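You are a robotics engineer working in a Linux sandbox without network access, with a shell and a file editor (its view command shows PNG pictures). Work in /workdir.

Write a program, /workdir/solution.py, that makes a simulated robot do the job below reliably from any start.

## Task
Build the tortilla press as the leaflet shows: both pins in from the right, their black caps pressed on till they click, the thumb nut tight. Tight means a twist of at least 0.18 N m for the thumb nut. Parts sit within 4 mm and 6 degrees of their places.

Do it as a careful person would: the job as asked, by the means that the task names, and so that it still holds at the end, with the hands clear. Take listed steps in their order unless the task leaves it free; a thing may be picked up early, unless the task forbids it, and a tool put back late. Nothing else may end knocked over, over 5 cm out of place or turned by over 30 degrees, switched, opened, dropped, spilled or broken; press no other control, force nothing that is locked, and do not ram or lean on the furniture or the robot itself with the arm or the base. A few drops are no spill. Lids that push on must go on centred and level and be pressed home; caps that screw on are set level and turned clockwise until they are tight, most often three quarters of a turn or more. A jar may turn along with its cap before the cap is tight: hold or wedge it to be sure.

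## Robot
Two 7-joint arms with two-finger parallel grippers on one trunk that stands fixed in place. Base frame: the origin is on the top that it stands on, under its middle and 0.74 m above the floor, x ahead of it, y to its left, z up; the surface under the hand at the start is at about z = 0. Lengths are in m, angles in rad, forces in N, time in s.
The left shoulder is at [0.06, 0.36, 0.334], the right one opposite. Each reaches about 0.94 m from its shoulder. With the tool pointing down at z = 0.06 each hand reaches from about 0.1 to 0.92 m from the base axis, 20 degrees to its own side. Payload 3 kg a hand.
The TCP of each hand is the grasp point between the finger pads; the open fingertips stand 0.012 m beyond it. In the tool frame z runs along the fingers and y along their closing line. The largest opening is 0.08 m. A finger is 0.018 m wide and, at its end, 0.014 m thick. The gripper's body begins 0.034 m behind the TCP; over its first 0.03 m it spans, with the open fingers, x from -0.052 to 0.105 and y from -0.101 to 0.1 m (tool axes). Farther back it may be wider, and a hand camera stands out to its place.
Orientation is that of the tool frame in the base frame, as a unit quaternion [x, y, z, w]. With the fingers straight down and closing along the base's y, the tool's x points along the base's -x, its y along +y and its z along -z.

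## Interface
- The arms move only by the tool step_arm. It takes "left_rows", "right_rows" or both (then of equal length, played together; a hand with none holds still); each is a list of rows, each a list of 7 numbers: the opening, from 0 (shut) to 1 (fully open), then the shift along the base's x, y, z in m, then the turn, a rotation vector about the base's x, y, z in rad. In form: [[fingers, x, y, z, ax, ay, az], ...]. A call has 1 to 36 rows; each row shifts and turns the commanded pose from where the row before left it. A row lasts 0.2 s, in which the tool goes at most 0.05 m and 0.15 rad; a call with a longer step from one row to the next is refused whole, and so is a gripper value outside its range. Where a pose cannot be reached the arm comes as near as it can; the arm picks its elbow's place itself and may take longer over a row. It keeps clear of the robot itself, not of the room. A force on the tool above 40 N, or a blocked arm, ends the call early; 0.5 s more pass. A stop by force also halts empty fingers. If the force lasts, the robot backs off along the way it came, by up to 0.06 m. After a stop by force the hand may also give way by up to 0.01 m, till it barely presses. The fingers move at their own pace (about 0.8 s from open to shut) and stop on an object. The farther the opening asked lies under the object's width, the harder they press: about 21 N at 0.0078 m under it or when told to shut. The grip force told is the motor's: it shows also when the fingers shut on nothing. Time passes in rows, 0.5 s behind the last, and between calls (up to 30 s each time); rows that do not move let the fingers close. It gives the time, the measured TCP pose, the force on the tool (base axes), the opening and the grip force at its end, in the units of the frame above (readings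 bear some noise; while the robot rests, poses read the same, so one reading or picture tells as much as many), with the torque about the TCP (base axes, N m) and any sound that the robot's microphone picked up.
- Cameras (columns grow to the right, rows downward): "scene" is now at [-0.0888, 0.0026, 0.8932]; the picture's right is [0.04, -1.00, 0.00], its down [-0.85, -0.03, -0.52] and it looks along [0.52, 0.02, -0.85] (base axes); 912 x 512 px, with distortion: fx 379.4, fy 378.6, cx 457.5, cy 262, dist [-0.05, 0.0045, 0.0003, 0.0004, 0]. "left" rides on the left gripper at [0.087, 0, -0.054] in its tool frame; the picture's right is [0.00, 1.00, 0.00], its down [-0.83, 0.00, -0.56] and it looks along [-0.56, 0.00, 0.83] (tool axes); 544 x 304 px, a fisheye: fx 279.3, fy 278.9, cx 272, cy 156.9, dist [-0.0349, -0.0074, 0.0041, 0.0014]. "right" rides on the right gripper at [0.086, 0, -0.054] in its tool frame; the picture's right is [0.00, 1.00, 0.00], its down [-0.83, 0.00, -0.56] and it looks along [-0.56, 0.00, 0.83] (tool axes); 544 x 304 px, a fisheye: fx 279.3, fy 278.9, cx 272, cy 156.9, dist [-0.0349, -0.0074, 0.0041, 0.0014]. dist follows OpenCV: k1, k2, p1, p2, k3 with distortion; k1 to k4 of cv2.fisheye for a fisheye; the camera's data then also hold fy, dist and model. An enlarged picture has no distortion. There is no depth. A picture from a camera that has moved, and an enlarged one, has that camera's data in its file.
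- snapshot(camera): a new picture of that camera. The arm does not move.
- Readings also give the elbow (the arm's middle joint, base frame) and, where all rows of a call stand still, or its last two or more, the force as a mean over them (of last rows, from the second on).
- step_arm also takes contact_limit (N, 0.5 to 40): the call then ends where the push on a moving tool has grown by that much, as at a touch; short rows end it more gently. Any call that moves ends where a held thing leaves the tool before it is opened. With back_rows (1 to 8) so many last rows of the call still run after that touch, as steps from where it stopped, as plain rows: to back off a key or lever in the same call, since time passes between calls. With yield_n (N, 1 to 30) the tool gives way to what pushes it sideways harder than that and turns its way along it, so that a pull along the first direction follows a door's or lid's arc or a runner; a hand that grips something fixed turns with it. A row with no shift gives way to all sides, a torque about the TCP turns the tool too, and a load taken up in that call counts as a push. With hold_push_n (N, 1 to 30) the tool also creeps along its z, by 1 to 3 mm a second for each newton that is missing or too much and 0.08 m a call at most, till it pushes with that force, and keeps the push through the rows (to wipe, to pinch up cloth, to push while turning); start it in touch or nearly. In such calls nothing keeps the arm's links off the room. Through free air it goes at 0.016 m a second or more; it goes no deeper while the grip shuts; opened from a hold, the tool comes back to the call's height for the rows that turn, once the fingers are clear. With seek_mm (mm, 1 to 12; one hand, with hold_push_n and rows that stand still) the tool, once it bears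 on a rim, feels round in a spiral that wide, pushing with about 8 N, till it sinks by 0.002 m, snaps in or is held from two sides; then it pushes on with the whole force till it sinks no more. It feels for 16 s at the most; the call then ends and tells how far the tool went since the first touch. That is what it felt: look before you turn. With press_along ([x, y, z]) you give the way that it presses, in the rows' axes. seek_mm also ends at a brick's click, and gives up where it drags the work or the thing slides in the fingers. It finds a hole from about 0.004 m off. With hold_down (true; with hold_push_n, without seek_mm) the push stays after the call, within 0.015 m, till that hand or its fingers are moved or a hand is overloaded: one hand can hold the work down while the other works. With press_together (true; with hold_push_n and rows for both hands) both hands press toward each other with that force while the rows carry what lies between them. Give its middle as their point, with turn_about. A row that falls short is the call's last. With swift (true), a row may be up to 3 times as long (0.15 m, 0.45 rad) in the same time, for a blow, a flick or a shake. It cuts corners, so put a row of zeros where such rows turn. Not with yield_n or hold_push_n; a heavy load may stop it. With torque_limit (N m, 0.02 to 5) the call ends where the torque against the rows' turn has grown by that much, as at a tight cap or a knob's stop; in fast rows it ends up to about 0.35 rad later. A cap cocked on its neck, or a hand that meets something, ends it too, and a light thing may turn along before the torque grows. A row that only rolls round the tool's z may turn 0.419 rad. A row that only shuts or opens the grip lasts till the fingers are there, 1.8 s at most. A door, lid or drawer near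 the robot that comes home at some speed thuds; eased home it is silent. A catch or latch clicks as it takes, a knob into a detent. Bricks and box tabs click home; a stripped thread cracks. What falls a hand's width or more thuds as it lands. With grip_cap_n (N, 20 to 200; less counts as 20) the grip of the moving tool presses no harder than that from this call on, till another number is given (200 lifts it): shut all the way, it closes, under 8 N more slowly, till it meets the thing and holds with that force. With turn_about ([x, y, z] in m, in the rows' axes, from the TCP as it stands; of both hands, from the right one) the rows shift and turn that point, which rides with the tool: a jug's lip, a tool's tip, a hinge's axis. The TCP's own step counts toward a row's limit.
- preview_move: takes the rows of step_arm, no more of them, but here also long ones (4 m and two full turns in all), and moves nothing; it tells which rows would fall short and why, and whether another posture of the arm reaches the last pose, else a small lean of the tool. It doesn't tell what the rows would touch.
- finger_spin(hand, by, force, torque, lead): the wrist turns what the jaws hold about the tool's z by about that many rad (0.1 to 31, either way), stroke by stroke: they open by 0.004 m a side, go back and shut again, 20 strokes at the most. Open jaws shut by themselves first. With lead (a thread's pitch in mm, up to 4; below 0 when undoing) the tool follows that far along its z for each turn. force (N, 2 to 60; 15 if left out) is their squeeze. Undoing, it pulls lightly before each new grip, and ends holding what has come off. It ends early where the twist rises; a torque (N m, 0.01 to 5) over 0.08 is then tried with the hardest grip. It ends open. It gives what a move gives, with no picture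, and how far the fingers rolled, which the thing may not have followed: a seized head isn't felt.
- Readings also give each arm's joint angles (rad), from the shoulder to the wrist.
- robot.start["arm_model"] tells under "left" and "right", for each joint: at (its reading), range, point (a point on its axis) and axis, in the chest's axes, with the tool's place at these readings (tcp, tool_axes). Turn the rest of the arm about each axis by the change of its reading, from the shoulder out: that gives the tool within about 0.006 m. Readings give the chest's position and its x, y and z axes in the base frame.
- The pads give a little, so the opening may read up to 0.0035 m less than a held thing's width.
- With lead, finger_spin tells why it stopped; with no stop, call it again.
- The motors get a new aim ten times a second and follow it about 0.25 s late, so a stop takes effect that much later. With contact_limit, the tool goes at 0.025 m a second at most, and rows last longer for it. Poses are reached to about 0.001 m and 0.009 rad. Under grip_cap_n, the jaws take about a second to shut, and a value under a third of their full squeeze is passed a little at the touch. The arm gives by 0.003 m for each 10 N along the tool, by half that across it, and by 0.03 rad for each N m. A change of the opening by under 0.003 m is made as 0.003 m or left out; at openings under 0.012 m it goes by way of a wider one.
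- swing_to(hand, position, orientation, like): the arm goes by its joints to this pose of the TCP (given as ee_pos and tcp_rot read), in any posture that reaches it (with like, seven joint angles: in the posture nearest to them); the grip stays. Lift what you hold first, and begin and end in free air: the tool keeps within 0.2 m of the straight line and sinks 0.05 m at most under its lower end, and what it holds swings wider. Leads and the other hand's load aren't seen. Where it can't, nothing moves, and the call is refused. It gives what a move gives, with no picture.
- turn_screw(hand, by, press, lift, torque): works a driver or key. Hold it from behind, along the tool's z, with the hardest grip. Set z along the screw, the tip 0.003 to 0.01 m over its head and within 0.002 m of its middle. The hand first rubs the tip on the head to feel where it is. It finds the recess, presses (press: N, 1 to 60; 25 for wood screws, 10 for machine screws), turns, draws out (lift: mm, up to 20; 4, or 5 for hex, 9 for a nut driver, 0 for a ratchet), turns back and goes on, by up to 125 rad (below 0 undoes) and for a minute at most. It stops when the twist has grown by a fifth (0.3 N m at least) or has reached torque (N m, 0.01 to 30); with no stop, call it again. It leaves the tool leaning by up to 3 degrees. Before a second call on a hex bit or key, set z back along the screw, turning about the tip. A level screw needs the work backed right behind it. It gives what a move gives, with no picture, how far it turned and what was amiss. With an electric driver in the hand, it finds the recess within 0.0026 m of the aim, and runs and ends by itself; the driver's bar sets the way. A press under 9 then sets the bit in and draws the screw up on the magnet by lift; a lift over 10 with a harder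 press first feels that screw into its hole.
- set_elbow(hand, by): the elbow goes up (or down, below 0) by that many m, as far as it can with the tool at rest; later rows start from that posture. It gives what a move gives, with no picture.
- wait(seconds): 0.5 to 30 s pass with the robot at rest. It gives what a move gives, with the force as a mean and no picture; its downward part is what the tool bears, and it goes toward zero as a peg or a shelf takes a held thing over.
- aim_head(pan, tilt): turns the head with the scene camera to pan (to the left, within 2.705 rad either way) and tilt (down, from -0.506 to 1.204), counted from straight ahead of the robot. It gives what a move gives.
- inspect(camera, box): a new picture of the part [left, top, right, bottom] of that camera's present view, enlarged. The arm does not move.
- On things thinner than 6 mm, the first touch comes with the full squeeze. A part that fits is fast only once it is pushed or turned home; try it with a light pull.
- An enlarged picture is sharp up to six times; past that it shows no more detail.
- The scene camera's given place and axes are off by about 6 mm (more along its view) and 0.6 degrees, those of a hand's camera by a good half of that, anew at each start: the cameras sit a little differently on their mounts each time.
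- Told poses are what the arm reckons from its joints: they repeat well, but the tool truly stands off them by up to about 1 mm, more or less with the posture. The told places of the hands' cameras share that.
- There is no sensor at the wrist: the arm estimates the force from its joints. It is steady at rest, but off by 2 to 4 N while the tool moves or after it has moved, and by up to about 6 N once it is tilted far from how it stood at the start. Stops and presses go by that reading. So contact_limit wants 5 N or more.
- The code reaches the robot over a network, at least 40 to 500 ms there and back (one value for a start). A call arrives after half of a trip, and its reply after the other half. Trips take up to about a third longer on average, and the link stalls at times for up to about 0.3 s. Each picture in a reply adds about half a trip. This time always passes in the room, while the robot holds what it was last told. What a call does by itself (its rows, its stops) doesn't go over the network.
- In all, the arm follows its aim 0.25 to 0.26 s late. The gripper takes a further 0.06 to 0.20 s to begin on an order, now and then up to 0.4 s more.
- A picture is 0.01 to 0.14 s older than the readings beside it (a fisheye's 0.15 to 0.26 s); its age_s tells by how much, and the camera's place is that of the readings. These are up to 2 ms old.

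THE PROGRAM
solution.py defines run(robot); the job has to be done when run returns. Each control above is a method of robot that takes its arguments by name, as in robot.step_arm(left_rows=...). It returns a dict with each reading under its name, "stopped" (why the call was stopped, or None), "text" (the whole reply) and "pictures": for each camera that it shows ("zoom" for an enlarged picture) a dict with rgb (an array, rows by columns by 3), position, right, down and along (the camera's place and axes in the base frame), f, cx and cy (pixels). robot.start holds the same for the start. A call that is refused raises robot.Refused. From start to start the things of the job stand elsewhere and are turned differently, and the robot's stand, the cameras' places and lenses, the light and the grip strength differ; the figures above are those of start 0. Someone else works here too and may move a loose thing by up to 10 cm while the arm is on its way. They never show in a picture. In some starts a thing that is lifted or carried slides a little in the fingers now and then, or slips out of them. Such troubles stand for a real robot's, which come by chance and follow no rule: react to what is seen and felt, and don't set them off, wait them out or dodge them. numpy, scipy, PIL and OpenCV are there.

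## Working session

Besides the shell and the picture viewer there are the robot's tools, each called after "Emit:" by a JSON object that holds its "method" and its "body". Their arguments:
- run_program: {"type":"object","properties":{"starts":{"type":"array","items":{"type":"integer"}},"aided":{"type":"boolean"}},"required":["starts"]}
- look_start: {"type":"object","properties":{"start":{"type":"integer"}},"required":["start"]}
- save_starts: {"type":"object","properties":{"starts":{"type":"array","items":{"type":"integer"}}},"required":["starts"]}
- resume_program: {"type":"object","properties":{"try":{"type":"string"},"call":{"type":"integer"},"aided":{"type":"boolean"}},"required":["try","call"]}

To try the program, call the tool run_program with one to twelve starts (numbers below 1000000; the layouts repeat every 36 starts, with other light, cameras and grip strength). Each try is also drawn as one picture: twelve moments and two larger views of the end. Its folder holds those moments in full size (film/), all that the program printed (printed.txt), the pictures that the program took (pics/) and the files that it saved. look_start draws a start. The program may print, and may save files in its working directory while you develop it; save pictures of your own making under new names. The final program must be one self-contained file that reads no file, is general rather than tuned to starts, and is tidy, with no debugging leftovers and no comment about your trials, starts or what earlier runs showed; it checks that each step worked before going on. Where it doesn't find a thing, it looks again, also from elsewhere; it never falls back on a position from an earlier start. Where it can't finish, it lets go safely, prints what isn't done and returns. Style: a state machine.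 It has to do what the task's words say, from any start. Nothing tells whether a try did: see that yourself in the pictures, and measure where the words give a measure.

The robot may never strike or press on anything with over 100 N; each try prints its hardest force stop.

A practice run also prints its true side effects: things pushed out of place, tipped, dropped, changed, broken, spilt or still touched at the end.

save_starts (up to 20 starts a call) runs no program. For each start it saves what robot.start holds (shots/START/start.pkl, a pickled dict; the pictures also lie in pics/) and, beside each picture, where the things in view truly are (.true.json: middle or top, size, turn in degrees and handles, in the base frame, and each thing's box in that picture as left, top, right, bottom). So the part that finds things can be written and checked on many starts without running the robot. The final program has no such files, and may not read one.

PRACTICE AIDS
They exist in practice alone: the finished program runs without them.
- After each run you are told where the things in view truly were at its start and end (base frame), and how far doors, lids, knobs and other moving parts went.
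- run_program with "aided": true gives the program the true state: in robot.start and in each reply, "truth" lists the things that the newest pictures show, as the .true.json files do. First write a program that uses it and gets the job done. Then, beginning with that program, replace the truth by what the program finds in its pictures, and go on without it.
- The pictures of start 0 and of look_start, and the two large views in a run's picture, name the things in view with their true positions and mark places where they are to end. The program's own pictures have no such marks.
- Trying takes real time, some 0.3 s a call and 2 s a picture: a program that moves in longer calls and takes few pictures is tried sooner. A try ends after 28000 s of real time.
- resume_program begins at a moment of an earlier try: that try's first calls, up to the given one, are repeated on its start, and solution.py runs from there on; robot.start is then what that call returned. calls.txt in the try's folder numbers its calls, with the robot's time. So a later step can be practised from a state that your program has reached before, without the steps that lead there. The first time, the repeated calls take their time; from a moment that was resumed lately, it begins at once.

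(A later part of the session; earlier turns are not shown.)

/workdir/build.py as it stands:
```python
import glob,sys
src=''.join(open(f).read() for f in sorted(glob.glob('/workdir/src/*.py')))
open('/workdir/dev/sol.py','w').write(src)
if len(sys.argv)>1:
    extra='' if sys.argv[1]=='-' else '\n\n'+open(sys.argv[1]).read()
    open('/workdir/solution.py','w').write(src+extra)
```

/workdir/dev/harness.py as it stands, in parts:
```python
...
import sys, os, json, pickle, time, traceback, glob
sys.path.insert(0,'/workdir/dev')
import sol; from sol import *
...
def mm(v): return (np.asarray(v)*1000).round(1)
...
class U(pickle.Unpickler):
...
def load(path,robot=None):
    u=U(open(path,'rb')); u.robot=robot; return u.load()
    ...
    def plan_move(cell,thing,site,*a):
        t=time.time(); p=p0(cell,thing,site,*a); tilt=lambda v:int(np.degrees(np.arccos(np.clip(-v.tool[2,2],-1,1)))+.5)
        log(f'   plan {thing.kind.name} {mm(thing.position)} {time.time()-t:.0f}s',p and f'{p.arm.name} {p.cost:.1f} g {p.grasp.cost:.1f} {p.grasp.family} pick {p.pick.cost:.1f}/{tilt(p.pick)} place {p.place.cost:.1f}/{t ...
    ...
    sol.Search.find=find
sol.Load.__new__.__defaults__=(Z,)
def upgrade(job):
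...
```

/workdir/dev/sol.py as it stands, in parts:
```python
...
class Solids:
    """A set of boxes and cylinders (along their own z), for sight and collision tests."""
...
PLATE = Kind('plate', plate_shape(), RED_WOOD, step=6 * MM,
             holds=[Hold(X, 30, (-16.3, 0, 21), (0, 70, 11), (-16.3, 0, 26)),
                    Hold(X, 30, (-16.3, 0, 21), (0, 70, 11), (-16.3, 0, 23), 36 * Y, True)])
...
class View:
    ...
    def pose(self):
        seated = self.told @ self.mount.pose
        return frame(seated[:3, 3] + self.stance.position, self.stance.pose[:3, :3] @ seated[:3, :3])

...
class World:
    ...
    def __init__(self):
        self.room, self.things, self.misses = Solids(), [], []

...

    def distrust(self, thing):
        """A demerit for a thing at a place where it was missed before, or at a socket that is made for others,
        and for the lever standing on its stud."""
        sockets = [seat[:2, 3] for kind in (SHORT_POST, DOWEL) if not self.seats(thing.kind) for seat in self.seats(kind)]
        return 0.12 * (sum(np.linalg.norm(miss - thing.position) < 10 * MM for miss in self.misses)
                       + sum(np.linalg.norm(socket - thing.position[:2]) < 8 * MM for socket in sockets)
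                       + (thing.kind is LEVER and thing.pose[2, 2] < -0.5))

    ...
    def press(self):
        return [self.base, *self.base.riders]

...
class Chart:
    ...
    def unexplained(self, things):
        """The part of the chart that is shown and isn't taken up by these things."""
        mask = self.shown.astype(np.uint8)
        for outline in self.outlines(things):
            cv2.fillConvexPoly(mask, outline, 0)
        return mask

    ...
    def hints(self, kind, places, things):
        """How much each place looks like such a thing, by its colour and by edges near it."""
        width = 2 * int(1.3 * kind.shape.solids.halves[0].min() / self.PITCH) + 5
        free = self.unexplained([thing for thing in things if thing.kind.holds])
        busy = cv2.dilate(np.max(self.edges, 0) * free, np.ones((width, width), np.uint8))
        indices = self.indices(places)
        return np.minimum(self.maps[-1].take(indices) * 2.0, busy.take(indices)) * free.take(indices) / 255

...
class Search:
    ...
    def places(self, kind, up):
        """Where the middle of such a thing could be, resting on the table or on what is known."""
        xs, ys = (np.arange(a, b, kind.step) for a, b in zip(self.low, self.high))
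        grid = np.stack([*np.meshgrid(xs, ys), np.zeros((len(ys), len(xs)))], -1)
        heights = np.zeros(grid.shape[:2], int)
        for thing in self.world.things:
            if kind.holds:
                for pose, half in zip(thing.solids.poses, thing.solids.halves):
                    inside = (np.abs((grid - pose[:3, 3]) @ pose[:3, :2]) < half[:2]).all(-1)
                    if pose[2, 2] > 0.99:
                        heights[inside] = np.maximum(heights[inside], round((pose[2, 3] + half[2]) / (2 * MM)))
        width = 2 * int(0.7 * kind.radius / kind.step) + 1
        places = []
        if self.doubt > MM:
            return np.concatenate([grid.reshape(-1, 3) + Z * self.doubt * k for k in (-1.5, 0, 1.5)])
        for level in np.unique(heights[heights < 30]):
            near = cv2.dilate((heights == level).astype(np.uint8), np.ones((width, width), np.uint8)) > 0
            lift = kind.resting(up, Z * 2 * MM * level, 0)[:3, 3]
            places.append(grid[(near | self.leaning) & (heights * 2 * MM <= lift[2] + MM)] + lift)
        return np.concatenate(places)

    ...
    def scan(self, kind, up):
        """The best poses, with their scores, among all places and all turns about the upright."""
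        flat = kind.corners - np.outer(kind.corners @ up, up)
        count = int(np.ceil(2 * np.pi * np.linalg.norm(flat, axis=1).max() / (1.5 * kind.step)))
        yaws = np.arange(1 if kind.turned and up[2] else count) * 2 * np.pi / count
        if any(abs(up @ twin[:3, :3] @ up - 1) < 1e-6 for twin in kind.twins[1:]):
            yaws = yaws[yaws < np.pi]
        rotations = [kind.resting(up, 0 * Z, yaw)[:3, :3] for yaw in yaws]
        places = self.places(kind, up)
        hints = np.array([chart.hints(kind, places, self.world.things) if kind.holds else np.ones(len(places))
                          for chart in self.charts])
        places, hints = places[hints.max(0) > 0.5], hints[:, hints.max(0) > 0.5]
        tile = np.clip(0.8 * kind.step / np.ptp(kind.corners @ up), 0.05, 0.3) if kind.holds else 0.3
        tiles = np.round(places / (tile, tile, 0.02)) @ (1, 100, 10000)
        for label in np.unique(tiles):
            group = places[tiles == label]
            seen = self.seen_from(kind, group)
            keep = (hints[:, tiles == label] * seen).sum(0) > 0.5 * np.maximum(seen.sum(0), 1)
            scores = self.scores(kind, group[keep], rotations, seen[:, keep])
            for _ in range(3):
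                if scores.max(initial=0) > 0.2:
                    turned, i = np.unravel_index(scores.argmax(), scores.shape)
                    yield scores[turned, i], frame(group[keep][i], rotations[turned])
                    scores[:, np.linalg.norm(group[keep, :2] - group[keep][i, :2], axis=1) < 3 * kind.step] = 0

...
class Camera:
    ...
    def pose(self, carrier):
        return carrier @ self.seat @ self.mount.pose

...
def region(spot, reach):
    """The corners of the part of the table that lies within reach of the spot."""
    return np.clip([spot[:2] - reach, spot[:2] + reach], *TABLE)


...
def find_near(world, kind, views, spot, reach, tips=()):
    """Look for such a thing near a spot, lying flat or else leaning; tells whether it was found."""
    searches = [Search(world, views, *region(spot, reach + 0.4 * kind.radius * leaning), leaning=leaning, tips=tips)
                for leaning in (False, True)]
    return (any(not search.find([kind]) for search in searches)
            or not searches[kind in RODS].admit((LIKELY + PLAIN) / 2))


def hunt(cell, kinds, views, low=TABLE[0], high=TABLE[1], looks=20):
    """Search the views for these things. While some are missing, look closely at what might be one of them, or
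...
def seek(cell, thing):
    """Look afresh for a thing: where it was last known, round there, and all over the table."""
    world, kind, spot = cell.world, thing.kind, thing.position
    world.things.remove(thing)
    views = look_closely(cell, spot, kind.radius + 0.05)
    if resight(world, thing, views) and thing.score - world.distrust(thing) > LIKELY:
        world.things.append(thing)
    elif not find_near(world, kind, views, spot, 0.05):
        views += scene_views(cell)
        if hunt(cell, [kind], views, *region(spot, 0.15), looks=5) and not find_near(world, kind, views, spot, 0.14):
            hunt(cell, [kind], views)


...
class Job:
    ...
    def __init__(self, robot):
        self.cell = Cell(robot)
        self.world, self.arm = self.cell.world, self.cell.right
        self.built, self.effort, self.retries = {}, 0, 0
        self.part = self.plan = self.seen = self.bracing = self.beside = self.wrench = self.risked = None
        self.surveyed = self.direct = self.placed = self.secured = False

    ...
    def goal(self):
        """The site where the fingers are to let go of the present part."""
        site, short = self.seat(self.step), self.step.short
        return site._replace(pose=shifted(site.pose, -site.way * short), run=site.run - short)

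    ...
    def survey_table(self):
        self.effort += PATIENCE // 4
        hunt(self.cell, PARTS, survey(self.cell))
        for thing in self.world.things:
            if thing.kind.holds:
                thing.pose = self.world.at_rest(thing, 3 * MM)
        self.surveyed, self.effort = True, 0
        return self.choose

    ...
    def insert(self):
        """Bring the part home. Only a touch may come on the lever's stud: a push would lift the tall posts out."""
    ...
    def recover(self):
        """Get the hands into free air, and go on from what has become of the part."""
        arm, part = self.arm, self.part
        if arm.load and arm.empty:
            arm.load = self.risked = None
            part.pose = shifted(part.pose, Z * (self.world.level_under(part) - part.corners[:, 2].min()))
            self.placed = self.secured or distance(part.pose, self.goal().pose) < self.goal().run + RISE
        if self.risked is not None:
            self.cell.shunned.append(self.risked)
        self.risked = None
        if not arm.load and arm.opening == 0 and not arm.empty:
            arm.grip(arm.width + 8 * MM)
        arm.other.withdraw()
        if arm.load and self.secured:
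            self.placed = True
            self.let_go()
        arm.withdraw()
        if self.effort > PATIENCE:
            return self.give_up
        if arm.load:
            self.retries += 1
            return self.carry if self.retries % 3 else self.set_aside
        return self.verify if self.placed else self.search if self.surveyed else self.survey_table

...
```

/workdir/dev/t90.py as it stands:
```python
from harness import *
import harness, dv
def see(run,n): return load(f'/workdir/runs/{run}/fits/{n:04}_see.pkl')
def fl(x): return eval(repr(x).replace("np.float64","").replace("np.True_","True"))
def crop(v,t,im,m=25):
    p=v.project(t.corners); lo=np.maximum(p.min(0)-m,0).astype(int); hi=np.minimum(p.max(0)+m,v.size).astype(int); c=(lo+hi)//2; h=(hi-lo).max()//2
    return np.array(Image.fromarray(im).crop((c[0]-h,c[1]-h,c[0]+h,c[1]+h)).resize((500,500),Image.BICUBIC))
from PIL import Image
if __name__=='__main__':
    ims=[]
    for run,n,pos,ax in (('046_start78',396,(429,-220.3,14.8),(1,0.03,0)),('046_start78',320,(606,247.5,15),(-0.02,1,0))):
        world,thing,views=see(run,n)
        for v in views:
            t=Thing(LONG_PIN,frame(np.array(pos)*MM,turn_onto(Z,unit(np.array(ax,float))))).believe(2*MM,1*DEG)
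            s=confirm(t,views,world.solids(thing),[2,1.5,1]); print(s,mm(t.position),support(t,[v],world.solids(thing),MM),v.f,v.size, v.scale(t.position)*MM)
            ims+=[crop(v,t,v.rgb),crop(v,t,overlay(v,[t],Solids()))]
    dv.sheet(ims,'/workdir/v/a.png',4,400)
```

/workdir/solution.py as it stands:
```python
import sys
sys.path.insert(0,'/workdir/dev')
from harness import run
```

View /workdir/v/a.png

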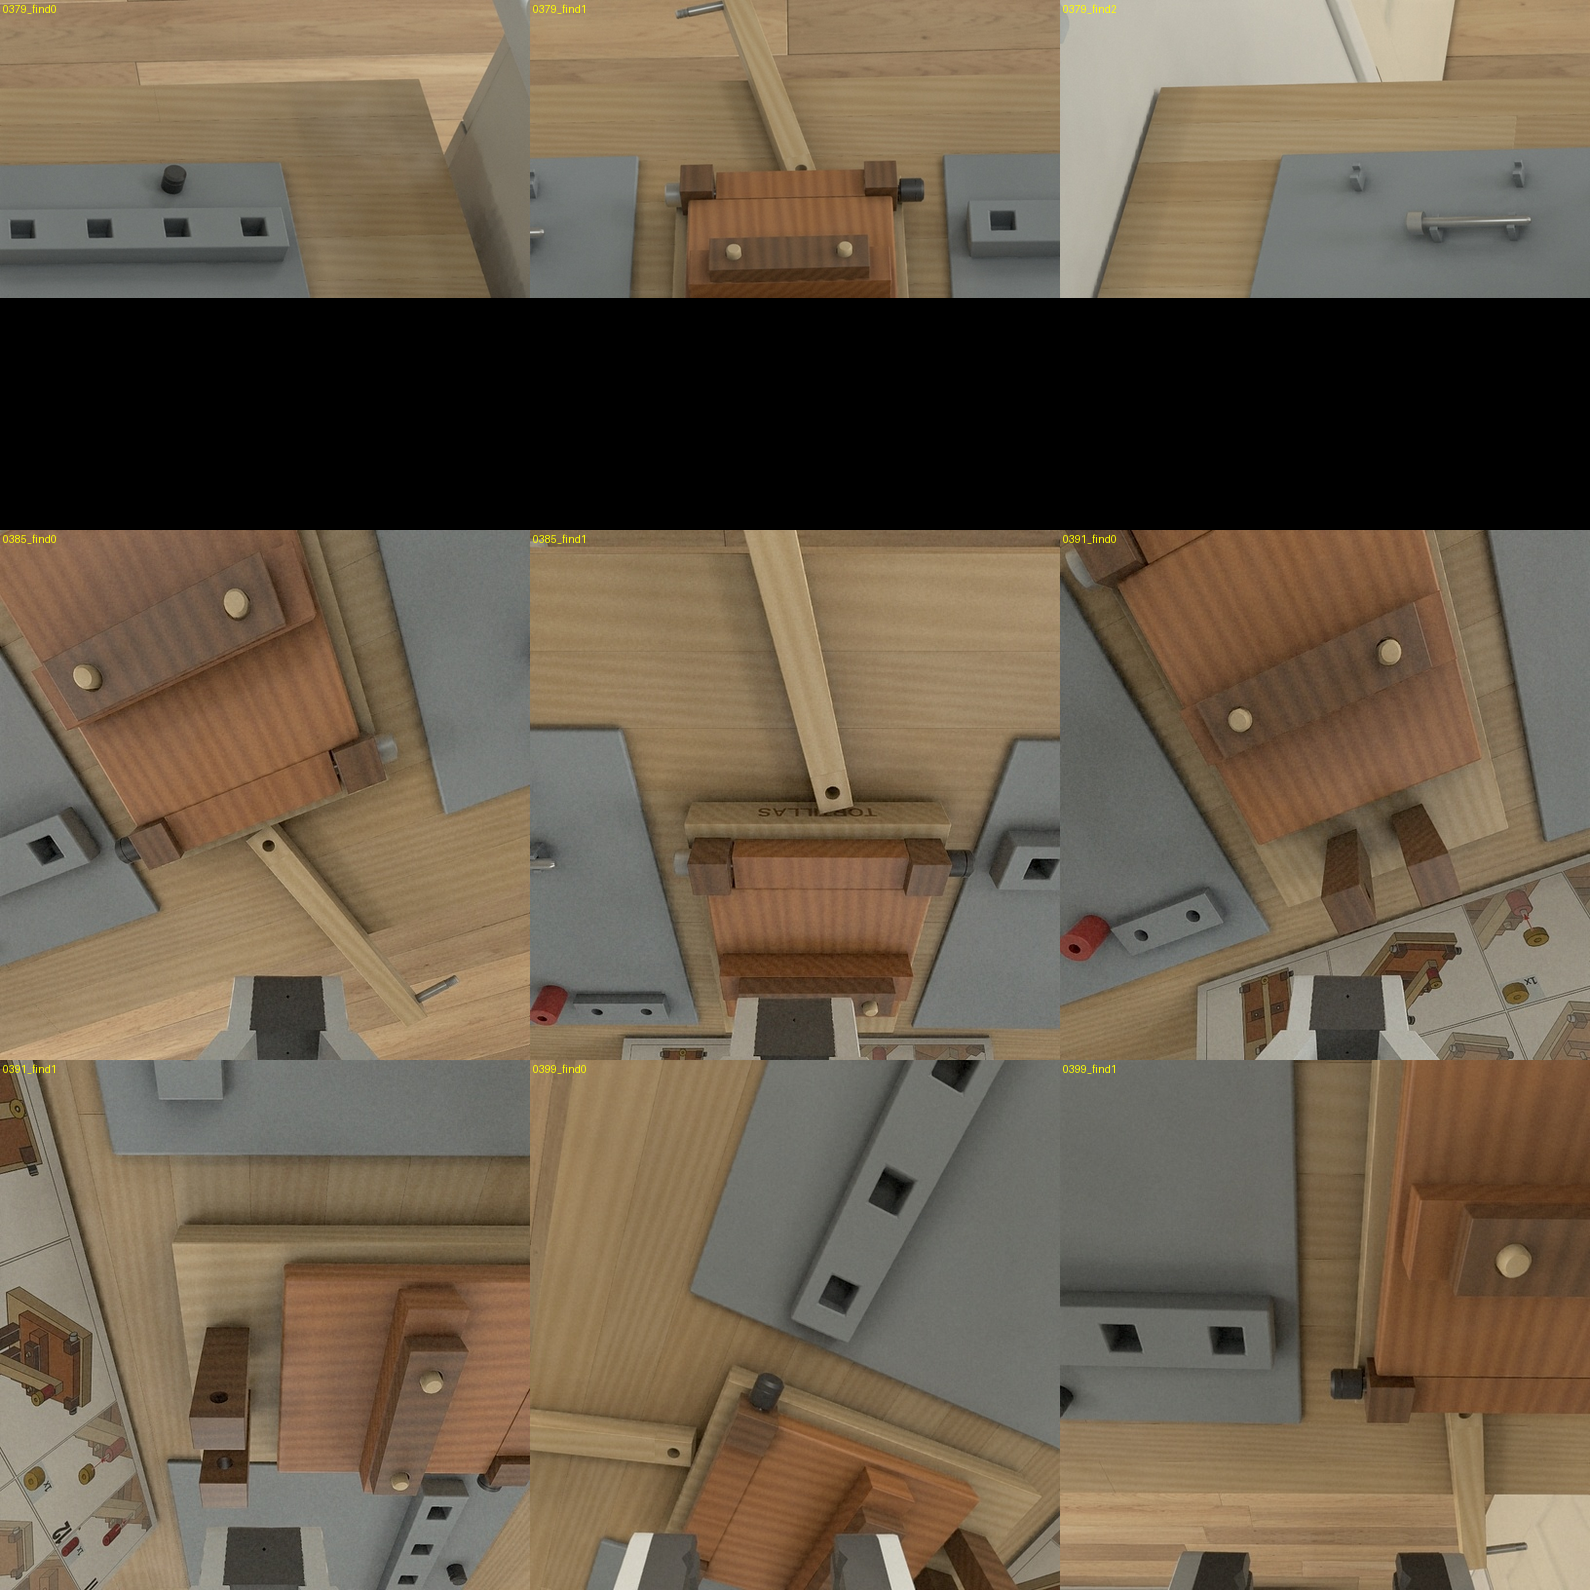

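```bash
cd /workdir; cat > /tmp/e7.py <<'EOF'
import sys; sys.path.insert(0,'/workdir/dev'); from ed import *
sub('40_find', "free = self.unexplained([thing for thing in things if thing.kind.holds])", "free = self.unexplained(things)")
sub('40_find', '''        hints = np.array([chart.hints(kind, places, self.world.things) if kind.holds else np.ones(len(places))
''', '''        hints = np.array([chart.hints(kind, places, self.world.masks(kind)) if kind.holds else np.ones(len(places))
''')
sub('40_find', '''                    if pose[2, 2] > 0.99:
                        heights''', '''                    if pose[2, 2] > 0.99 and pose[2, 3] - half[2] < 0.08:
                        heights''')
sub('40_find', "np.unique(heights[heights < 30])", "np.unique(heights[heights < 46])")
sub('35_world', '''    def distrust(self''', '''    def masks(self, kind):
        """The parts at which no such thing is looked for. Only after a fall may it lie on the plate or the press."""
        return [thing for thing in self.things if thing.kind.holds and not (
            self.surveyed and (thing.kind is PLATE or thing in self.press and thing.kind.tone != kind.tone))]

    def distrust(self''')
sub('35_world', "self.room, self.things, self.misses = Solids(), [], []", "self.room, self.things, self.misses, self.surveyed = Solids(), [], [], False")
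sub('90_job', "self.surveyed = self.direct = self.placed", "self.direct = self.placed")
sub('90_job', "self.surveyed, self.effort = True, 0", "self.world.surveyed, self.effort = True, 0")
sub('90_job', "self.search if self.surveyed else", "self.search if self.world.surveyed else")
sub('80_survey', '''        if hunt(cell, [kind], views, *region(spot, 0.15), looks=5) and not find_near(world, kind, views, spot, 0.14):
''', '''        if (hunt(cell, [kind], views, *region(spot, 0.15), looks=5)
                and not find_near(world, kind, views, spot, 0.13 + 0.7 * kind.radius)):
''')
EOF
python3 /tmp/e7.py; python3 build.py; sed -i 's/^sol.Load.__new__.__defaults__=(Z,)/sol.Load.__new__.__defaults__=(Z,); sol.World.surveyed=True/' dev/harness.py; cd dev; cat > t100.py <<'EOF'
from t90 import *
world,thing,views=see('047_start91',488); t0=time.time()
print(find_near(world,thing.kind,views,thing.position,0.05), time.time()-t0); t=world.things[-1]; print(t.kind.name,t.score,mm(t.position),t.pose[:3,2])
job,_=load(glob.glob('/workdir/runs/047_start91/ck/0482_search*')[0]); job.part.pose=t.pose
p=plan_move(job.cell,job.part,job.goal()); print(p and (p.arm.name,p.cost,mm(p.site.pose[:3,3])))
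EOF
python3 t100.py; cd ..; for r in 86 90 91 92 93; do echo "--- $r"; grep -B4 -A7 "PRINT Trouble: [^i]" runs/047_start$r/log.txt | grep -v "MISSING\|^--\|real [0-9]* cpu" | cut -c1-190 | head -24; done
```

```text
True 0.3608396053314209
red grip 0.8807555568715049 [529.5  60.6  63.9] [-0.81 -0.58 -0.  ]
None
--- 86
   load True 0.90 d [-0.  -0.2 -0.1] [-0.1  0.3  0. ]
  #374 t659 l swing_to  -> [527.3 236.  108.3] F[-2.4 -0.2  1.1] w0.0 G29 STOP
      stopped (left hand): the held thing left the tool; the commanded pose is now the measured one
PRINT Trouble: the left arm was stopped on its way: stopped (left hand): the held thing left the tool; the commanded pose is now the measured one
  #375 t661 l swing_to  -> [505.3 183.4 261.2] F[-0.8 -1.6  0.1] w0.0 G28 
  #378 t668 l swing_to  -> [516.7 311.7 243.8] F[-2.2 -2.1  2.2] w0.0 G28 
   resight lever False 0.90 d [0. 0. 0.] [0. 0. 0.] at [518.  215.9  17.2] [0. 0. 1.]
   find 3s lever 0.88 [515 242  17]  
--- 90
  #201 t305 l swing_to  -> [420.  359.9 419.8] F[ 0.1  0.8 -0.2] w0.0 G29 
  #203 t307 r 1r [0. 0. 0.]  -> [ 420.1 -360.   419.5] F[ 0.4 -2.4 -0.8] w33.6 
  #204 t310 r swing_to  -> [ 673.9 -321.1   81.1] F[ 0.6 -2.4  0.1] w33.6 
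   resight cap False 0.91 d [0. 0. 0.] [0. 0. 0.] at [ 673.6 -321.4   15. ] [ 0. -0.  1.]
PRINT Trouble: the cap of the long pin is not where it was
  #207 t313 r swing_to  -> [ 676.  -321.4  159.1] F[ 0.3 -1.4  0.5] w33.6 
  #210 t319 r swing_to  -> [ 706.7 -335.1  155. ] F[ 0.3 -2.2  1. ] w33.6 
   resight cap False 0.91 d [0. 0. 0.] [0. 0. 0.] at [ 673.6 -321.4   15. ] [ 0. -0.  1.]
   find 1s cap 0.81 [ 657 -297   17]  
  #551 t1003 r swing_to  -> [ 715.5 -129.6  267.2] F[ 1.2 -0.2 -1.4] w34.0 
  #554 t1009 r swing_to  -> [ 766.6 -108.7  267.5] F[-1.3 -0.2 -1.7] w34.0 
PRINT Trouble: the lever is not to be found
  #557 t1021 r swing_to  -> [ 419.6 -359.9  420.1] F[0.3 0.9 0.1] w34.0 
  #568 t1034 r swing_to  -> [390.1 -53.6 280.8] F[ 0.3 -0.6 -0.5] w34.0 
  #571 t1040 r swing_to  -> [488.4  -1.4 266.1] F[-0.6  0.2  1.2] w34.0 
--- 91
  #409 t741 l swing_to  -> [419.9 360.4 419.7] F[-0.2 -0.5  0.8] w0.0 G25 
  #411 t744 r 1r [0. 0. 0.]  -> [ 419.9 -360.   419.7] F[ 0.2  1.  -0.4] w33.9 
  #412 t748 r swing_to  -> [ 645.8 -126.8   79.2] F[ 2.1  1.4 -0.7] w33.9 
   resight cap False 0.86 d [0. 0. 0.] [0. 0. 0.] at [ 630. -112.   15.] [0. 0. 1.]
PRINT Trouble: the cap of the short pin is not where it was
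  #415 t751 r swing_to  -> [ 627.9 -110.5  159.2] F[0.9 0.4 0.3] w33.9 
  #418 t758 r swing_to  -> [ 594.8 -112.7  154.7] F[ 1.8  0.  -1.4] w33.9 
   resight cap False 0.86 d [0. 0. 0.] [0. 0. 0.] at [ 630. -112.   15.] [0. 0. 1.]
   find 0s cap 0.85 [ 612 -157   16]  
  #679 t1279 l swing_to  -> [536.  -22.5 244.1] F[ 0.  -0.9  0.8] w0.0 G25 
  #682 t1290 l swing_to  -> [623.5 -24.6 244.5] F[-0.1 -0.3  2.2] w0.0 G24 
PRINT Trouble: the red grip is not to be found
  #685 t1297 l swing_to  -> [420.2 360.3 419.6] F[0.9 0.3 0.9] w0.0 G24 
  #696 t1304 r swing_to  -> [ 387.3 -285.3  204.8] F[ 0.9  0.4 -0.6] w33.9 
  #699 t1312 r swing_to  -> [ 458.1 -255.6  194.2] F[ 0.9 -1.6 -0.1] w33.9 
  #835 t1600 r swing_to  -> [ 420.1 -360.3  420.3] F[ 1.6 -1.4 -0.9] w33.9 
  #837 t1606 l swing_to  -> [748.   66.2 204.3] F[ 0.4 -0.4  1.1] w0.0 G25 
  #840 t1613 l swing_to  -> [772.4  54.2 204.1] F[0.6 0.6 0.6] w0.0 G24 
PRINT Trouble: the red grip is not to be found
  #843 t1620 l swing_to  -> [419.8 359.9 419.6] F[ 1.9 -0.8  1.2] w0.0 G24 
  #854 t1627 l swing_to  -> [386.8 320.5 204.1] F[ 1.3 -0.3  1. ] w0.0 G24 
  #857 t1634 l swing_to  -> [462.2 319.2 193.9] F[ 0.3 -0.3  0.2] w0.0 G24 
  #989 t1911 r swing_to  -> [ 420.  -360.1  420. ] F[ 1.3  0.  -0.1] w33.9 
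  #991 t1916 l swing_to  -> [413.9  -0.7 229.4] F[0.7 1.9 1.9] w0.0 G24 
--- 92
  #279 t576 l swing_to  -> [419.7 360.2 420.1] F[-1.1  0.8 -2.9] w0.0 G32 
  #281 t579 r 1r [0. 0. 0.]  -> [ 420.2 -359.7  420.3] F[-0.3  0.9 -0.1] w33.6 
  #282 t582 r swing_to  -> [ 636.4 -242.8   81.2] F[-2.4  0.6  1.3] w33.6 
   resight cap False 0.87 d [0. 0. 0.] [0. 0. 0.] at [ 636.2 -243.    15. ] [-0.  0.  1.]
PRINT Trouble: the cap of the long pin is not where it was
  #285 t586 r swing_to  -> [ 638.2 -242.   159.4] F[-0.4  2.9 -0.3] w33.6 
  #288 t594 r swing_to  -> [ 671.5 -243.9  155.2] F[-1.   1.4  1.5] w33.6 
   resight cap False 0.87 d [0. 0. 0.] [0. 0. 0.] at [ 636.2 -243.    15. ] [-0.  0.  1.]
   find 1s cap 0.71 [ 609 -190   16]  
  #363 t778 r 1r [0. 0. 0.]  -> [ 495.  -198.9   83. ] F[0.5 1.6 1.7] w33.9 
  #364 t780 r swing_to  -> [ 467.6 -199.6   84.1] F[0.7 0.9 1.3] w33.9 
   resight cap False 0.69 d [0. 0. 0.] [0. 0. 0.] at [ 479.7 -199.6   15.8] [-1.    0.01 -0.  ]
PRINT Trouble: the cap of the long pin is not where it was
  #367 t784 r swing_to  -> [ 477.7 -200.5  160.6] F[-2.8  0.7 -0.7] w33.9 
  #370 t793 r swing_to  -> [ 447.8 -185.3  156.2] F[0.1 0.  0.4] w33.9 
   resight cap False 0.69 d [0. 0. 0.] [0. 0. 0.] at [ 479.7 -199.6   15.8] [-1.    0.01 -0.  ]
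--- 93
  #365 t677 l 5r [ 0.  0. 44.]  -> [332.6 294.4  68.2] F[ 0.5 -2.3  0.4] w27.5 G32 
   load True 0.51 d [-0.2  0.1 -0.1] [-0.   0.1 -0.2]
  #367 swing_to REFUSED it found no way there; nothing moved
PRINT Trouble: swing_to was refused: it found no way there; nothing moved
   load True 0.50 d [-0.  0. -0.] [-0. -0. -0.]
  #369 swing_to REFUSED it found no way there; nothing moved
  #370 swing_to REFUSED it found no way there; nothing moved
  #371 t689 l swing_to  -> [461.9 203.1 110.2] F[ 0.6 -0.8 -0.8] w27.5 G32 
  #372 t690 l swing_to  -> [552.2 160.3 195.5] F[ 0.8 -0.4 -0.1] w27.5 G32 
  #643 t1295 r swing_to  -> [ 420.3 -360.6  420.2] F[ 1.   0.9 -0.5] w0.0 G23 
  #645 t1300 l swing_to  -> [656.5 442.9 193.8] F[0.6 0.2 0.1] w0.0 G24 
  #648 t1304 l swing_to  -> [703.7 442.6 194.2] F[-1.   0.8  1.8] w0.0 G25 
PRINT Trouble: the cap of the short pin is not to be found
  #651 t1310 l swing_to  -> [419.4 359.7 419.6] F[ 0.7 -0.7  1.2] w0.0 G25 
  #662 t1322 r swing_to  -> [ 571.8 -119.3  155.4] F[ 1.8 -0.6 -0.9] w0.0 G24 
  #665 t1329 r swing_to  -> [ 585.9 -122.9  153.7] F[ 0.1  0.2 -0.9] w0.0 G24 
  #783 t1598 l swing_to  -> [534.7  47.1 253.8] F[0.3 0.4 0.7] w0.0 G25 
  #786 t1606 l swing_to  -> [563.8 116.5 244.2] F[ 1.  -0.9  2.9] w0.0 G26 
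PRINT Trouble: the cap of the short pin is not to be found
  #789 t1612 l swing_to  -> [419.4 360.1 420. ] F[ 2.9 -2.   1.2] w0.0 G25 
  #800 t1623 r swing_to  -> [ 571.7 -119.2  155.8] F[ 0.4 -0.6  0.4] w0.0 G24 
  #803 t1630 r swing_to  -> [ 586.2 -122.7  154.4] F[-1.6  0.  -1. ] w0.0 G24 
  #938 t1950 l swing_to  -> [334.6 404.9 172.2] F[ 2.1  0.4 -0.1] w0.0 G25 
  #941 t1953 l swing_to  -> [334.7 405.  172.2] F[ 2.1  0.4 -0.1] w0.0 G26 
```

```bash
cd /workdir; cat src/10_geometry.py | sed -n '1,40p;83,170p;193,340p'; cat build.py
```

```text
import itertools
from collections import Counter, namedtuple
from functools import cache, cached_property, partial

import cv2
import numpy as np
from scipy.sparse.csgraph import dijkstra
from scipy.spatial import cKDTree
from scipy.spatial.transform import Rotation

MM = 1e-3
DEG = np.pi / 180
X, Y, Z = np.eye(3)


# ---------------------------------------------------------------- geometry

def unit(v):
    return v / np.maximum(np.linalg.norm(v, axis=-1, keepdims=True), 1e-12)


def turn(vector):
    """Rotation matrix of a rotation vector."""
    return cv2.Rodrigues(np.asarray(vector, float))[0]


def turn_vector(rotation):
    return Rotation.from_matrix(rotation).as_rotvec()


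def frame(position=(0, 0, 0), rotation=None):
    pose = np.eye(4)
    pose[:3, 3] = position
    if rotation is not None:
        pose[:3, :3] = rotation
    return pose


def spin(axis, angle):
    return frame(rotation=turn(axis * angle))


def cross(a, b):
    return a[..., [1, 2, 0]] * b[..., [2, 0, 1]] - a[..., [2, 0, 1]] * b[..., [1, 2, 0]]


class Solids:
    """A set of boxes and cylinders (along their own z), for sight and collision tests."""

    def __init__(self, poses=(), halves=(), rounds=()):
        self.poses = np.array(poses, float).reshape(-1, 4, 4)
        self.halves = np.array(halves, float).reshape(-1, 3)
        self.rounds = np.array(rounds, bool)

    def __len__(self):
        return len(self.rounds)

    @staticmethod
    def join(sets):
        sets = [Solids(), *sets]
        return Solids(*(np.concatenate([getattr(s, name) for s in sets])
                        for name in ('poses', 'halves', 'rounds')))

    def moved(self, pose):
        return Solids(pose @ self.poses, self.halves, self.rounds)

    def grown(self, margin):
        return Solids(self.poses, self.halves + margin, self.rounds)

    def pick(self, which):
        return Solids(self.poses[which], self.halves[which], self.rounds[which])

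    def local(self, points):
        return (points[None] - self.poses[:, None, :3, 3]) @ self.poses[:, :3, :3]

    def distances(self, points):
        """Signed distance from each solid (rows) to each point (columns)."""
        return self.distances_local(self.local(points))

    def distances_local(self, points):
        q = np.abs(points)
        q[self.rounds, :, 0] = np.hypot(q[self.rounds, :, 0], q[self.rounds, :, 1])
        q[self.rounds, :, 1] = -1
        q -= self.halves[:, None]
        a, b, c = q[..., 0], q[..., 1], q[..., 2]
        outside = np.sqrt(np.maximum(a, 0) ** 2 + np.maximum(b, 0) ** 2 + np.maximum(c, 0) ** 2)
        return outside + np.minimum(np.maximum(np.maximum(a, b), c), 0)

    def near(self, point, reach):
        return self.pick(self.distances(np.array([point]))[:, 0] < reach)

    def hide(self, points, eye):
        """Which points are hidden from the eye."""
        if not len(self) or not len(points):
            return np.zeros(len(points), bool)
        middle = points.mean(0)
        spread = np.linalg.norm(points - middle, axis=1).max()
        centres = self.poses[:, :3, 3] - middle
        sight = eye - middle
        along = np.clip(centres @ sight / (sight @ sight), 0, 1)
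        aside = np.linalg.norm(centres - along[:, None] * sight, axis=1)
        close = self.pick(aside < spread + np.linalg.norm(self.halves, axis=1))
        start = close.local(points)
        ray = close.local(eye[None]) - start
        ray[np.abs(ray) < 1e-9] = 1e-9
        half = close.halves[:, None]
        first, second = (-half - start) / ray, (half - start) / ray
        low, high = np.minimum(first, second), np.maximum(first, second)
        enter = np.maximum(np.maximum(low[..., 0], low[..., 1]), np.maximum(low[..., 2], 0))
        leave = np.minimum(np.minimum(high[..., 0], high[..., 1]), np.minimum(high[..., 2], 1))
        hit = enter < leave
        r = close.rounds
        flat, way = start[r, :, :2], ray[r, :, :2]
        nearest = np.clip(-(flat * way).sum(2) / (way * way).sum(2), enter[r], leave[r])
        hit[r] &= np.linalg.norm(flat + nearest[..., None] * way, axis=2) < close.halves[r, :1]
        return hit.any(0)


def split(points, size):
    """Cut a set of points into compact groups of equal size."""
    if len(points) <= size:
        return [np.resize(points, (size, 3))]
    ordered = points[np.argsort(points[:, np.ptp(points, axis=0).argmax()])]
    return split(ordered[:len(points) // 2], size) + split(ordered[len(points) // 2:], size)


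class Cloud:
    """The skin of something that moves, grouped for quick distance tests."""

class Shape:
    """A rigid model: solids, sample points on its edges and on its skin. Sizes are given in mm."""

    def __init__(self, spacing):
        self.spacing = spacing
        self.solids = Solids()
        self.edges = np.zeros((0, 4, 3))
        self.sides = np.zeros((0, 4))
        self.skin = np.zeros((0, 2, 3))
        self.hulls = []

    @cached_property
    def cloud(self):
        return Cloud(self.skin[:, 0])

    @cached_property
    def core(self):
        """Points well inside the solids."""
        random = np.random.default_rng(0)
        areas = np.sort(self.solids.halves)[:, 1:].prod(1)
        which = random.choice(len(areas), 40, p=areas / areas.sum())
        inside = random.uniform(-1, 1, (40, 3)) * np.maximum(self.solids.halves[which] - 3 * MM, 0.3 * MM)
        inside[self.solids.rounds[which], :2] *= 0.75
        return np.einsum('nij,nj->ni', self.solids.poses[which, :3, :3], inside) + self.solids.poses[which, :3, 3]

    def count(self, length, spacing=None):
        return max(2, int(round(length) / (spacing or self.spacing) + 0.5))

    def add_edges(self, points, tangents, first, second):
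        parts = np.broadcast_arrays(np.asarray(points) * MM, tangents, first, second)
        self.edges = np.concatenate([self.edges, np.stack(parts, 1)])

    def add_skin(self, points, normals):
        parts = np.broadcast_arrays(np.asarray(points) * MM, normals)
        self.skin = np.concatenate([self.skin, np.stack(parts, 1)])

    def add_solid(self, centre, half, is_round, rotation=None):
        solid = Solids([frame(np.array(centre) * MM, rotation)], [np.array(half) * MM], [is_round])
        self.solids = Solids.join([self.solids, solid])

    def line(self, start, end, first, second):
        start, end = np.array(start, float), np.array(end, float)
        n = int(3.3 * np.sqrt(self.count(np.linalg.norm(end - start))))
        points = start + (np.arange(n)[:, None] + 0.5) / n * (end - start)
        self.add_edges(points, unit(end - start), first, second)
        return self

    def box(self, xs, ys, zs, drawn=True):
        bounds = np.array([xs, ys, zs], float)
        centre, half = bounds.mean(1), np.abs(np.diff(bounds)[:, 0]) / 2
        self.add_solid(centre, half, False)
        self.hulls.append((centre + half * list(itertools.product((-1, 1), repeat=3))) * MM)
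        for i in range(3):
            j, k = (i + 1) % 3, (i + 2) % 3
            a, b, c = np.eye(3)[[i, j, k]]
            if drawn:
                for s, t in itertools.product((-1, 1), repeat=2):
                    middle = centre + s * half[j] * b + t * half[k] * c
                    self.line(middle - half[i] * a, middle + half[i] * a, s * b, t * c)
            u, v = (np.linspace(-1, 1, self.count(2 * half[m], 2.5 * self.spacing) + 1) * half[m]
                    for m in (j, k))
            grid = (u[:, None, None] * b + v[None, :, None] * c).reshape(-1, 3)
            for s in (-1, 1):
                self.add_skin(centre + s * half[i] * a + grid, s * a)
        return self

    def include(self, other, position, rotation):
        """Add another shape, shifted and turned."""
        pose = frame(np.array(position) * MM, rotation)
        self.solids = Solids.join([self.solids, other.solids.moved(pose)])
        self.add_skin(apply(pose, other.skin[:, 0]) / MM, other.skin[:, 1] @ rotation.T)
        self.add_edges(apply(pose, other.edges[:, 0]) / MM, *other.edges[:, 1:].transpose(1, 0, 2) @ rotation.T)
        self.hulls += [apply(pose, hull) for hull in other.hulls]
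        return self

    def ring(self, radius, least=12):
        n = max(least, self.count(2 * np.pi * radius))
        angles = (np.arange(n) + 0.5) * 2 * np.pi / n
        return np.stack([np.cos(angles), np.sin(angles), np.zeros(n)], 1)

    def hole(self, centre, normal, diameter):
        radial = self.ring(diameter / 2, 20) @ turn_onto(Z, normal).T
        self.add_edges(centre + radial * diameter / 2, np.cross(normal, radial), normal, normal)
        return self

    def square_hole(self, centre, width):
        corners = centre + width / 2 * np.array([[1, 1, 0], [-1, 1, 0], [-1, -1, 0], [1, -1, 0]])
        for i in range(4):
            self.line(corners[i - 1], corners[i], Z, Z)
        return self

    def lathe(self, profile, at=(0, 0)):
        """A turned solid along z; the profile lists (radius, height) from the bottom up."""
        at = np.r_[at, 0.0]
        profile = np.array([(0, profile[0][1]), *profile, (0, profile[-1][1])], float)
        run = np.diff(profile, axis=0)
        normals = unit(np.stack([run[:, 1], -run[:, 0]], 1))
        hull = []
        for (radius, height), below, above in zip(profile[1:-1], normals, normals[1:]):
            radial = self.ring(radius)
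            self.add_edges(at + radial * radius + height * Z, np.cross(Z, radial),
                           radial * below[0] + Z * below[1], radial * above[0] + Z * above[1])
            hull.append(at + self.ring(0) * radius + height * Z)
        self.hulls.append(np.concatenate(hull) * MM)
        for (r0, z0), (r1, z1), normal in zip(profile, profile[1:], normals):
            for f in np.linspace(0, 1, self.count(np.hypot(r1 - r0, z1 - z0), 2.5 * self.spacing)):
                radial = self.ring(max(r0, r1) / 2.5, 8)
                self.add_skin(at + radial * (r0 + f * (r1 - r0)) + (z0 + f * (z1 - z0)) * Z,
                              radial * normal[0] + Z * normal[1])
            if z1 > z0:
                radius = min(r0, r1)
                self.add_solid(at + (z0 + z1) / 2 * Z, (radius, radius, (z1 - z0) / 2), True)
                n = self.count(z1 - z0)
                f = (np.arange(n)[:, None] + 0.5) / n
                points = ((1 - f) * (r0, z0) + f * (r1, z1)) * MM
                self.sides = np.concatenate([self.sides, np.c_[points, np.tile(normal, (n, 1))]])
                self.lathe_at = at * MM
        return self

    def outline(self, eye):
        """Edge points that face the eye (own frame): points, tangents, and outward
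        normals, which are zero where the edge isn't part of the silhouette."""
        points, tangents, first, second = self.edges.transpose(1, 0, 2)
        sight = unit(eye - points)
        a, b = (sight * first).sum(1), (sight * second).sum(1)
        keep = np.maximum(a, b) > 0.1
        outward = (first + second) * (np.minimum(a, b) < 0)[:, None]
        found = [(points[keep], tangents[keep], outward[keep])]
        if len(self.sides):
            eye = eye - self.lathe_at
            radius, height, nr, nz = self.sides.T
            cosine = (radius - nz * (eye[2] - height) / nr) / max(np.hypot(*eye[:2]), 1e-6)
            keep = np.abs(cosine) < 0.98
            radius, height, nr, nz = self.sides[keep].T[:, :, None]
            for sign in (-1, 1):
                angle = np.arctan2(eye[1], eye[0]) + sign * np.arccos(cosine[keep])
                radial = np.stack([np.cos(angle), np.sin(angle), 0 * angle], 1)
                found.append((self.lathe_at + radial * radius + Z * height,
                              Z * nr - radial * nz, radial * nr + Z * nz))
        return tuple(np.concatenate(column) for column in zip(*found))
import glob,sys
src=''.join(open(f).read() for f in sorted(glob.glob('/workdir/src/*.py')))
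open('/workdir/dev/sol.py','w').write(src)
if len(sys.argv)>1:
    extra='' if sys.argv[1]=='-' else '\n\n'+open(sys.argv[1]).read()
    open('/workdir/solution.py','w').write(src+extra)
```

```bash
cd /workdir; cat src/50_arm.py; sed -n 1,96p src/80_survey.py; awk 'length>120 {print FILENAME": "FNR": "length}' src/*.py | wc -l
```

```text
# ---------------------------------------------------------------- the arm's own geometry

def hand_shape():
    shape = Shape(3.2).box((-20, 20), (-101, 101), (-46, -34)).box((-25, 25), (-103, 103), (-68, -46))
    shape.box((-32, 32), (-101, 101), (-108, -68)).box((-53, -30), (-17, 17), (-82, -44))
    shape.box((-37, 37), (-90, 90), (-147, -108)).box((-7, 7), (-104, 104), (-127, -108))
    shape.include(Shape(2).box((-13, 13), (-13, 13), (-13, 13)), (93, 0, -65), turn(-34 * DEG * Y))
    shape.include(Shape(3).box((-32, 32), (-5, 5), (-5, 5)), (56, 0, -84), turn(-22 * DEG * Y))
    return shape.lathe([(46, -175), (46, -108)])


def finger_shape():
    shape = Shape(1.3).box((-9, 9), (0, 15), (3, 12)).box((-9, 9), (0, 18), (-5, 3))
    return shape.box((-10, 10), (4, 22), (-15, -5)).box((-10.5, 10.5), (8, 26), (-34, -15))


HAND, FINGER = hand_shape(), finger_shape()


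def finger_poses(width):
    return [frame(Y * width / 2), frame(-Y * width / 2) @ spin(Z, np.pi)]


def hand_solids(width):
    return Solids.join([HAND.solids] + [FINGER.solids.moved(p) for p in finger_poses(width)])


def rotations(axis, angles):
    """Rotation matrices about one axis for many angles."""
    k = np.array([[0, -axis[2], axis[1]], [axis[2], 0, -axis[0]], [-axis[1], axis[0], 0]])
    return np.eye(3) + np.sin(angles)[:, None, None] * k + (1 - np.cos(angles))[:, None, None] * (k @ k)


class Kinematics:
    """Forward and inverse kinematics of one arm for many postures at once, and its links as balls."""

    def __init__(self, model, chest):
        self.at = np.array(model['at'])
        self.low, self.high = np.array(model['range']).T
        self.middle = (self.low + self.high) / 2
        self.points = apply(chest, model['point'])
        self.axes = unit(np.array(model['axis'])) @ chest[:3, :3].T
        axes = Rotation.from_matrix(np.array(model['tool_axes']).T).as_matrix()
        self.tool = chest @ frame(model['tcp'], axes)
        shoulder, upper, elbow, wrist, roll = self.points[[1, 2, 3, 5, 6]]
        bend, inward = self.axes[3], self.axes[5] * -np.sign(self.axes[5, 1] * shoulder[1])
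        forearm = self.axes[4] * np.sign(self.axes[4] @ (wrist - elbow))
        down = self.tool[:3, 2]
        knuckle = roll + down * ((wrist - roll) @ down)
        balls = [(1, shoulder + (upper - shoulder) * f, 0.062) for f in (0.35, 0.55, 0.75)]
        balls += [(2, elbow + bend * s, 0.057) for s in (-0.06, 0, 0.06)]
        balls += [(3, wrist - forearm * d, 0.06) for d in (0.33, 0.28, 0.22)]
        balls += [(4, wrist - forearm * d + inward * s, r) for d, s, r in (
            (0.18, 0.045, 0.052), (0.13, 0.075, 0.038), (0.08, 0.085, 0.038), (0, 0.075, 0.057), (0, 0.04, 0.057))]
        balls += [(5, wrist, 0.055), (5, (wrist + knuckle) / 2, 0.055), (5, knuckle + down * 0.005, 0.057),
                  (5, knuckle - down * 0.035, 0.055)]
        self.links, self.centres, self.radii = (np.array(column) for column in zip(*balls))
        foot = Shape(50).lathe([(78, 0), (78, 30), (66, 30), (66, 400)])
        foot.box((-155, 20), (-96, 96), (0, 30)).box((-155, 0), (-70, 70), (0, 130))
        guard = Shape(50).lathe([(106, 0), (106, 55), (97, 55), (97, 175), (76, 175), (76, 400)])
        guard.box((-185, 45), (-122, 122), (0, 55)).box((-185, 0), (-97, 97), (0, 160))
        self.column, self.keep_out = (shape.solids.moved(frame(shoulder * (1, 1, 0))) for shape in (foot, guard))

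    def chain(self, postures):
        """For each posture, how each link has moved from where the model describes it."""
        postures = np.atleast_2d(postures)
        moves = np.zeros((len(postures), 7, 4, 4))
        moves[..., 3, 3] = 1
        for j in range(7):
            rotation = rotations(self.axes[j], postures[:, j] - self.at[j])
            moves[:, j, :3, :3], moves[:, j, :3, 3] = rotation, self.points[j] - rotation @ self.points[j]
            if j:
                moves[:, j] = moves[:, j - 1] @ moves[:, j]
        return moves

    def poses(self, postures):
        return self.chain(postures)[:, 6] @ self.tool

    def balls(self, postures):
        moves = self.chain(postures)[:, self.links]
        return np.einsum('nbij,bj->nbi', moves[..., :3, :3], self.centres) + moves[..., :3, 3]

    def may_reach(self, goals):
        """Which goals aren't plainly too far away."""
        return np.linalg.norm(goals[:, :3, 3] - 0.207 * goals[:, :3, 2] - self.points[1], axis=1) < 0.8

    def solve(self, goals, seeds, rounds=30, slack=0.08):
        """Postures near the seeds that reach the goals, and which of them do."""
        postures = np.array(np.atleast_2d(seeds), float)
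        goals = np.broadcast_to(goals, (len(postures), 4, 4))
        weights = np.array([1, 1, 1, 0.3, 0.3, 0.3])
        for count in range(rounds + 1):
            moves = self.chain(postures)
            poses = moves[:, 6] @ self.tool
            twist = Rotation.from_matrix(goals[:, :3, :3] @ poses[:, :3, :3].transpose(0, 2, 1)).as_rotvec()
            error = np.c_[goals[:, :3, 3] - poses[:, :3, 3], twist] * weights
            reached = np.linalg.norm(error, axis=1) < 0.3 * MM
            if reached.all() or count == rounds:
                return postures, reached
            axes = np.einsum('njab,jb->nja', moves[..., :3, :3], self.axes)
            points = np.einsum('njab,jb->nja', moves[..., :3, :3], self.points) + moves[..., :3, 3]
            columns = np.concatenate([cross(axes, poses[:, None, :3, 3] - points), axes], 2) * weights
            pinned = (postures <= self.low + slack) | (postures >= self.high - slack)
            for _ in range(2 if pinned.any() else 1):
                gram = columns.transpose(0, 2, 1) @ columns + 2e-4 * np.eye(6)
                change = (columns @ np.linalg.solve(gram, error[..., None]))[..., 0]
                columns = columns * ~(pinned & (change * (postures - self.middle) > 0))[..., None]
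            change *= np.minimum(1, 0.5 / np.maximum(np.abs(change).max(1, keepdims=True), 1e-9))
            postures = np.clip(postures + change, self.low + slack, self.high - slack)


# ---------------------------------------------------------------- surveying the table

def blocks(*bounds):
    """Boxes from their bounds in mm."""
    shape = Shape(1000)
    for xs, ys, zs in bounds:
        shape.box(xs, ys, zs)
    return shape.solids


ENVELOPE = blocks(((-400, 1300), (-900, 900), (-50, 0)), ((-400, 1300), (548, 700), (0, 1500)),
                  ((-400, 1300), (-900, -510), (0, 300)), ((-130, 50), (-50, 50), (0, 1000)))
UNSEEN_PARTS = blocks(((280, 900), (-500, 540), (0, 125)))
UNSEEN_STAND = blocks(((80, 380), (-260, 310), (0, 270)))
OVERVIEWS = [((0.5, 0.17), 0, 0.29), ((0.46, 0.13), -90 * DEG, 0.29)]


def patch(centre, half, heights=(0, 0.04)):
    """The corners of a level box."""
    return np.array([(centre[0] + a * half[0], centre[1] + b * half[1], z)
                     for a in (-1, 1) for b in (-1, 1) for z in heights])


def scene_views(cell, low=TABLE[0], high=TABLE[1]):
    """Park the arms, and take enlarged pictures of the scene camera that cover that part of the table."""
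    cell.park()
    counts = np.ceil(np.subtract(high, low) / (0.24, 0.35))
    size = np.subtract(high, low) / counts
    return [cell.look(cell.head, np.eye(4), patch(low + size * (i + 0.5, j + 0.5), size / 2 + 0.015), cell.head_stance)
            for i in range(int(counts[0])) for j in range(int(counts[1]))]


def standpoint():
    return Estimate(shift=0.5 * MM, rotation=0.03 * DEG)


def region(spot, reach):
    """The corners of the part of the table that lies within reach of the spot."""
    return np.clip([spot[:2] - reach, spot[:2] + reach], *TABLE)


def survey(cell):
    """Find the press base, calibrate the cameras on it, and find what stays put; gives the views taken."""
    world = cell.world
    world.room, world.things = Solids.join([ENVELOPE, UNSEEN_PARTS, UNSEEN_STAND]), []
    views = scene_views(cell)
    base = sight_base(views, (0.3, -0.25), (0.72, 0.25))
    if not base:
        raise Trouble('the press base is not to be seen')
    calibrate(views, [base], [2, 2, 1.5, 1], [(views[0], base.pose)])
    take_white(views, base)
    world.things.append(base)
    unseen = [UNSEEN_STAND] * len(Search(world, views, (0.1, -0.25), (0.45, 0.25)).find([LEAFLET], FAINT))
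    world.room = Solids.join([ENVELOPE, UNSEEN_PARTS, *unseen])
    tiles, sightings = [], []
    for arm in cell.arms:
        for (x, y), heading, range_ in OVERVIEWS:
            spot = np.array([x, base.position[1] + y * arm.side, 0.13])
            if not arm.stand_to_see(spot, range_, heading * arm.side, 20 * DEG):
                continue
            stance = standpoint()
            view = arm.look(patch(base.position, (0.14, 0.1), [0.032]), stance)
            seen = sight_base([view], *region(base.position, 0.04))
            if seen:
                sightings.append((view, seen.pose))
            middles = [np.array([x, base.position[1] + y * arm.side, 0]) for x in (0.27, 0.46, 0.66) for y in (0.19, 0.39)]
            tiles += [arm.look(patch(middle, (0.115, 0.115)), stance) for middle in middles]
        arm.park()
    if len({id(view.mount) for view, _ in sightings}) < len(cell.arms):
        raise Trouble('a hand camera does not see the press base')
    views += [view for view, _ in sightings]
    calibrate(views, [base], [2, 2, 1.5, 1], sightings)
    take_white(views, base)
    views += tiles
    world.room = Solids.join([ENVELOPE, *unseen])
    for stand in world.all(LEAFLET):
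        world.things.remove(stand)
        fits = [Search(world, views).settle(LEAFLET, stand.pose @ placed(x, 0, 0)) for x in range(-15, 16, 5)]
        world.things.append(max(fits, key=lambda fitted: fitted.score))
    if Search(world, views).find([PIN_BOARD, POST_BOARD], FAINT):
        raise Trouble('the boards with the parts are not to be seen')
    calibrate(views, [thing for thing in world.things if thing.kind is not LEAFLET], [3, 2, 1.5, 1])
    return views


def blind_spot(world, views, low, high, visited):
    """The middle of the part of the table that the views show least well, away from the spots already visited."""
    xs, ys = (np.arange(a, b, 0.02) for a, b in zip(low, high))
    points = np.stack(np.meshgrid(xs, ys, [0.015]), -1).reshape(-1, 3)
    screen, sharpness = world.screen(), {}
    for _ in range(3):
        points[screen.distances(points).min(0) < 5 * MM, 2] += 0.025
    for view in views:
        shown = in_sight(view, points, screen) * np.minimum(view.f / np.linalg.norm(points - view.eye, axis=1) * MM, 3)
16
```

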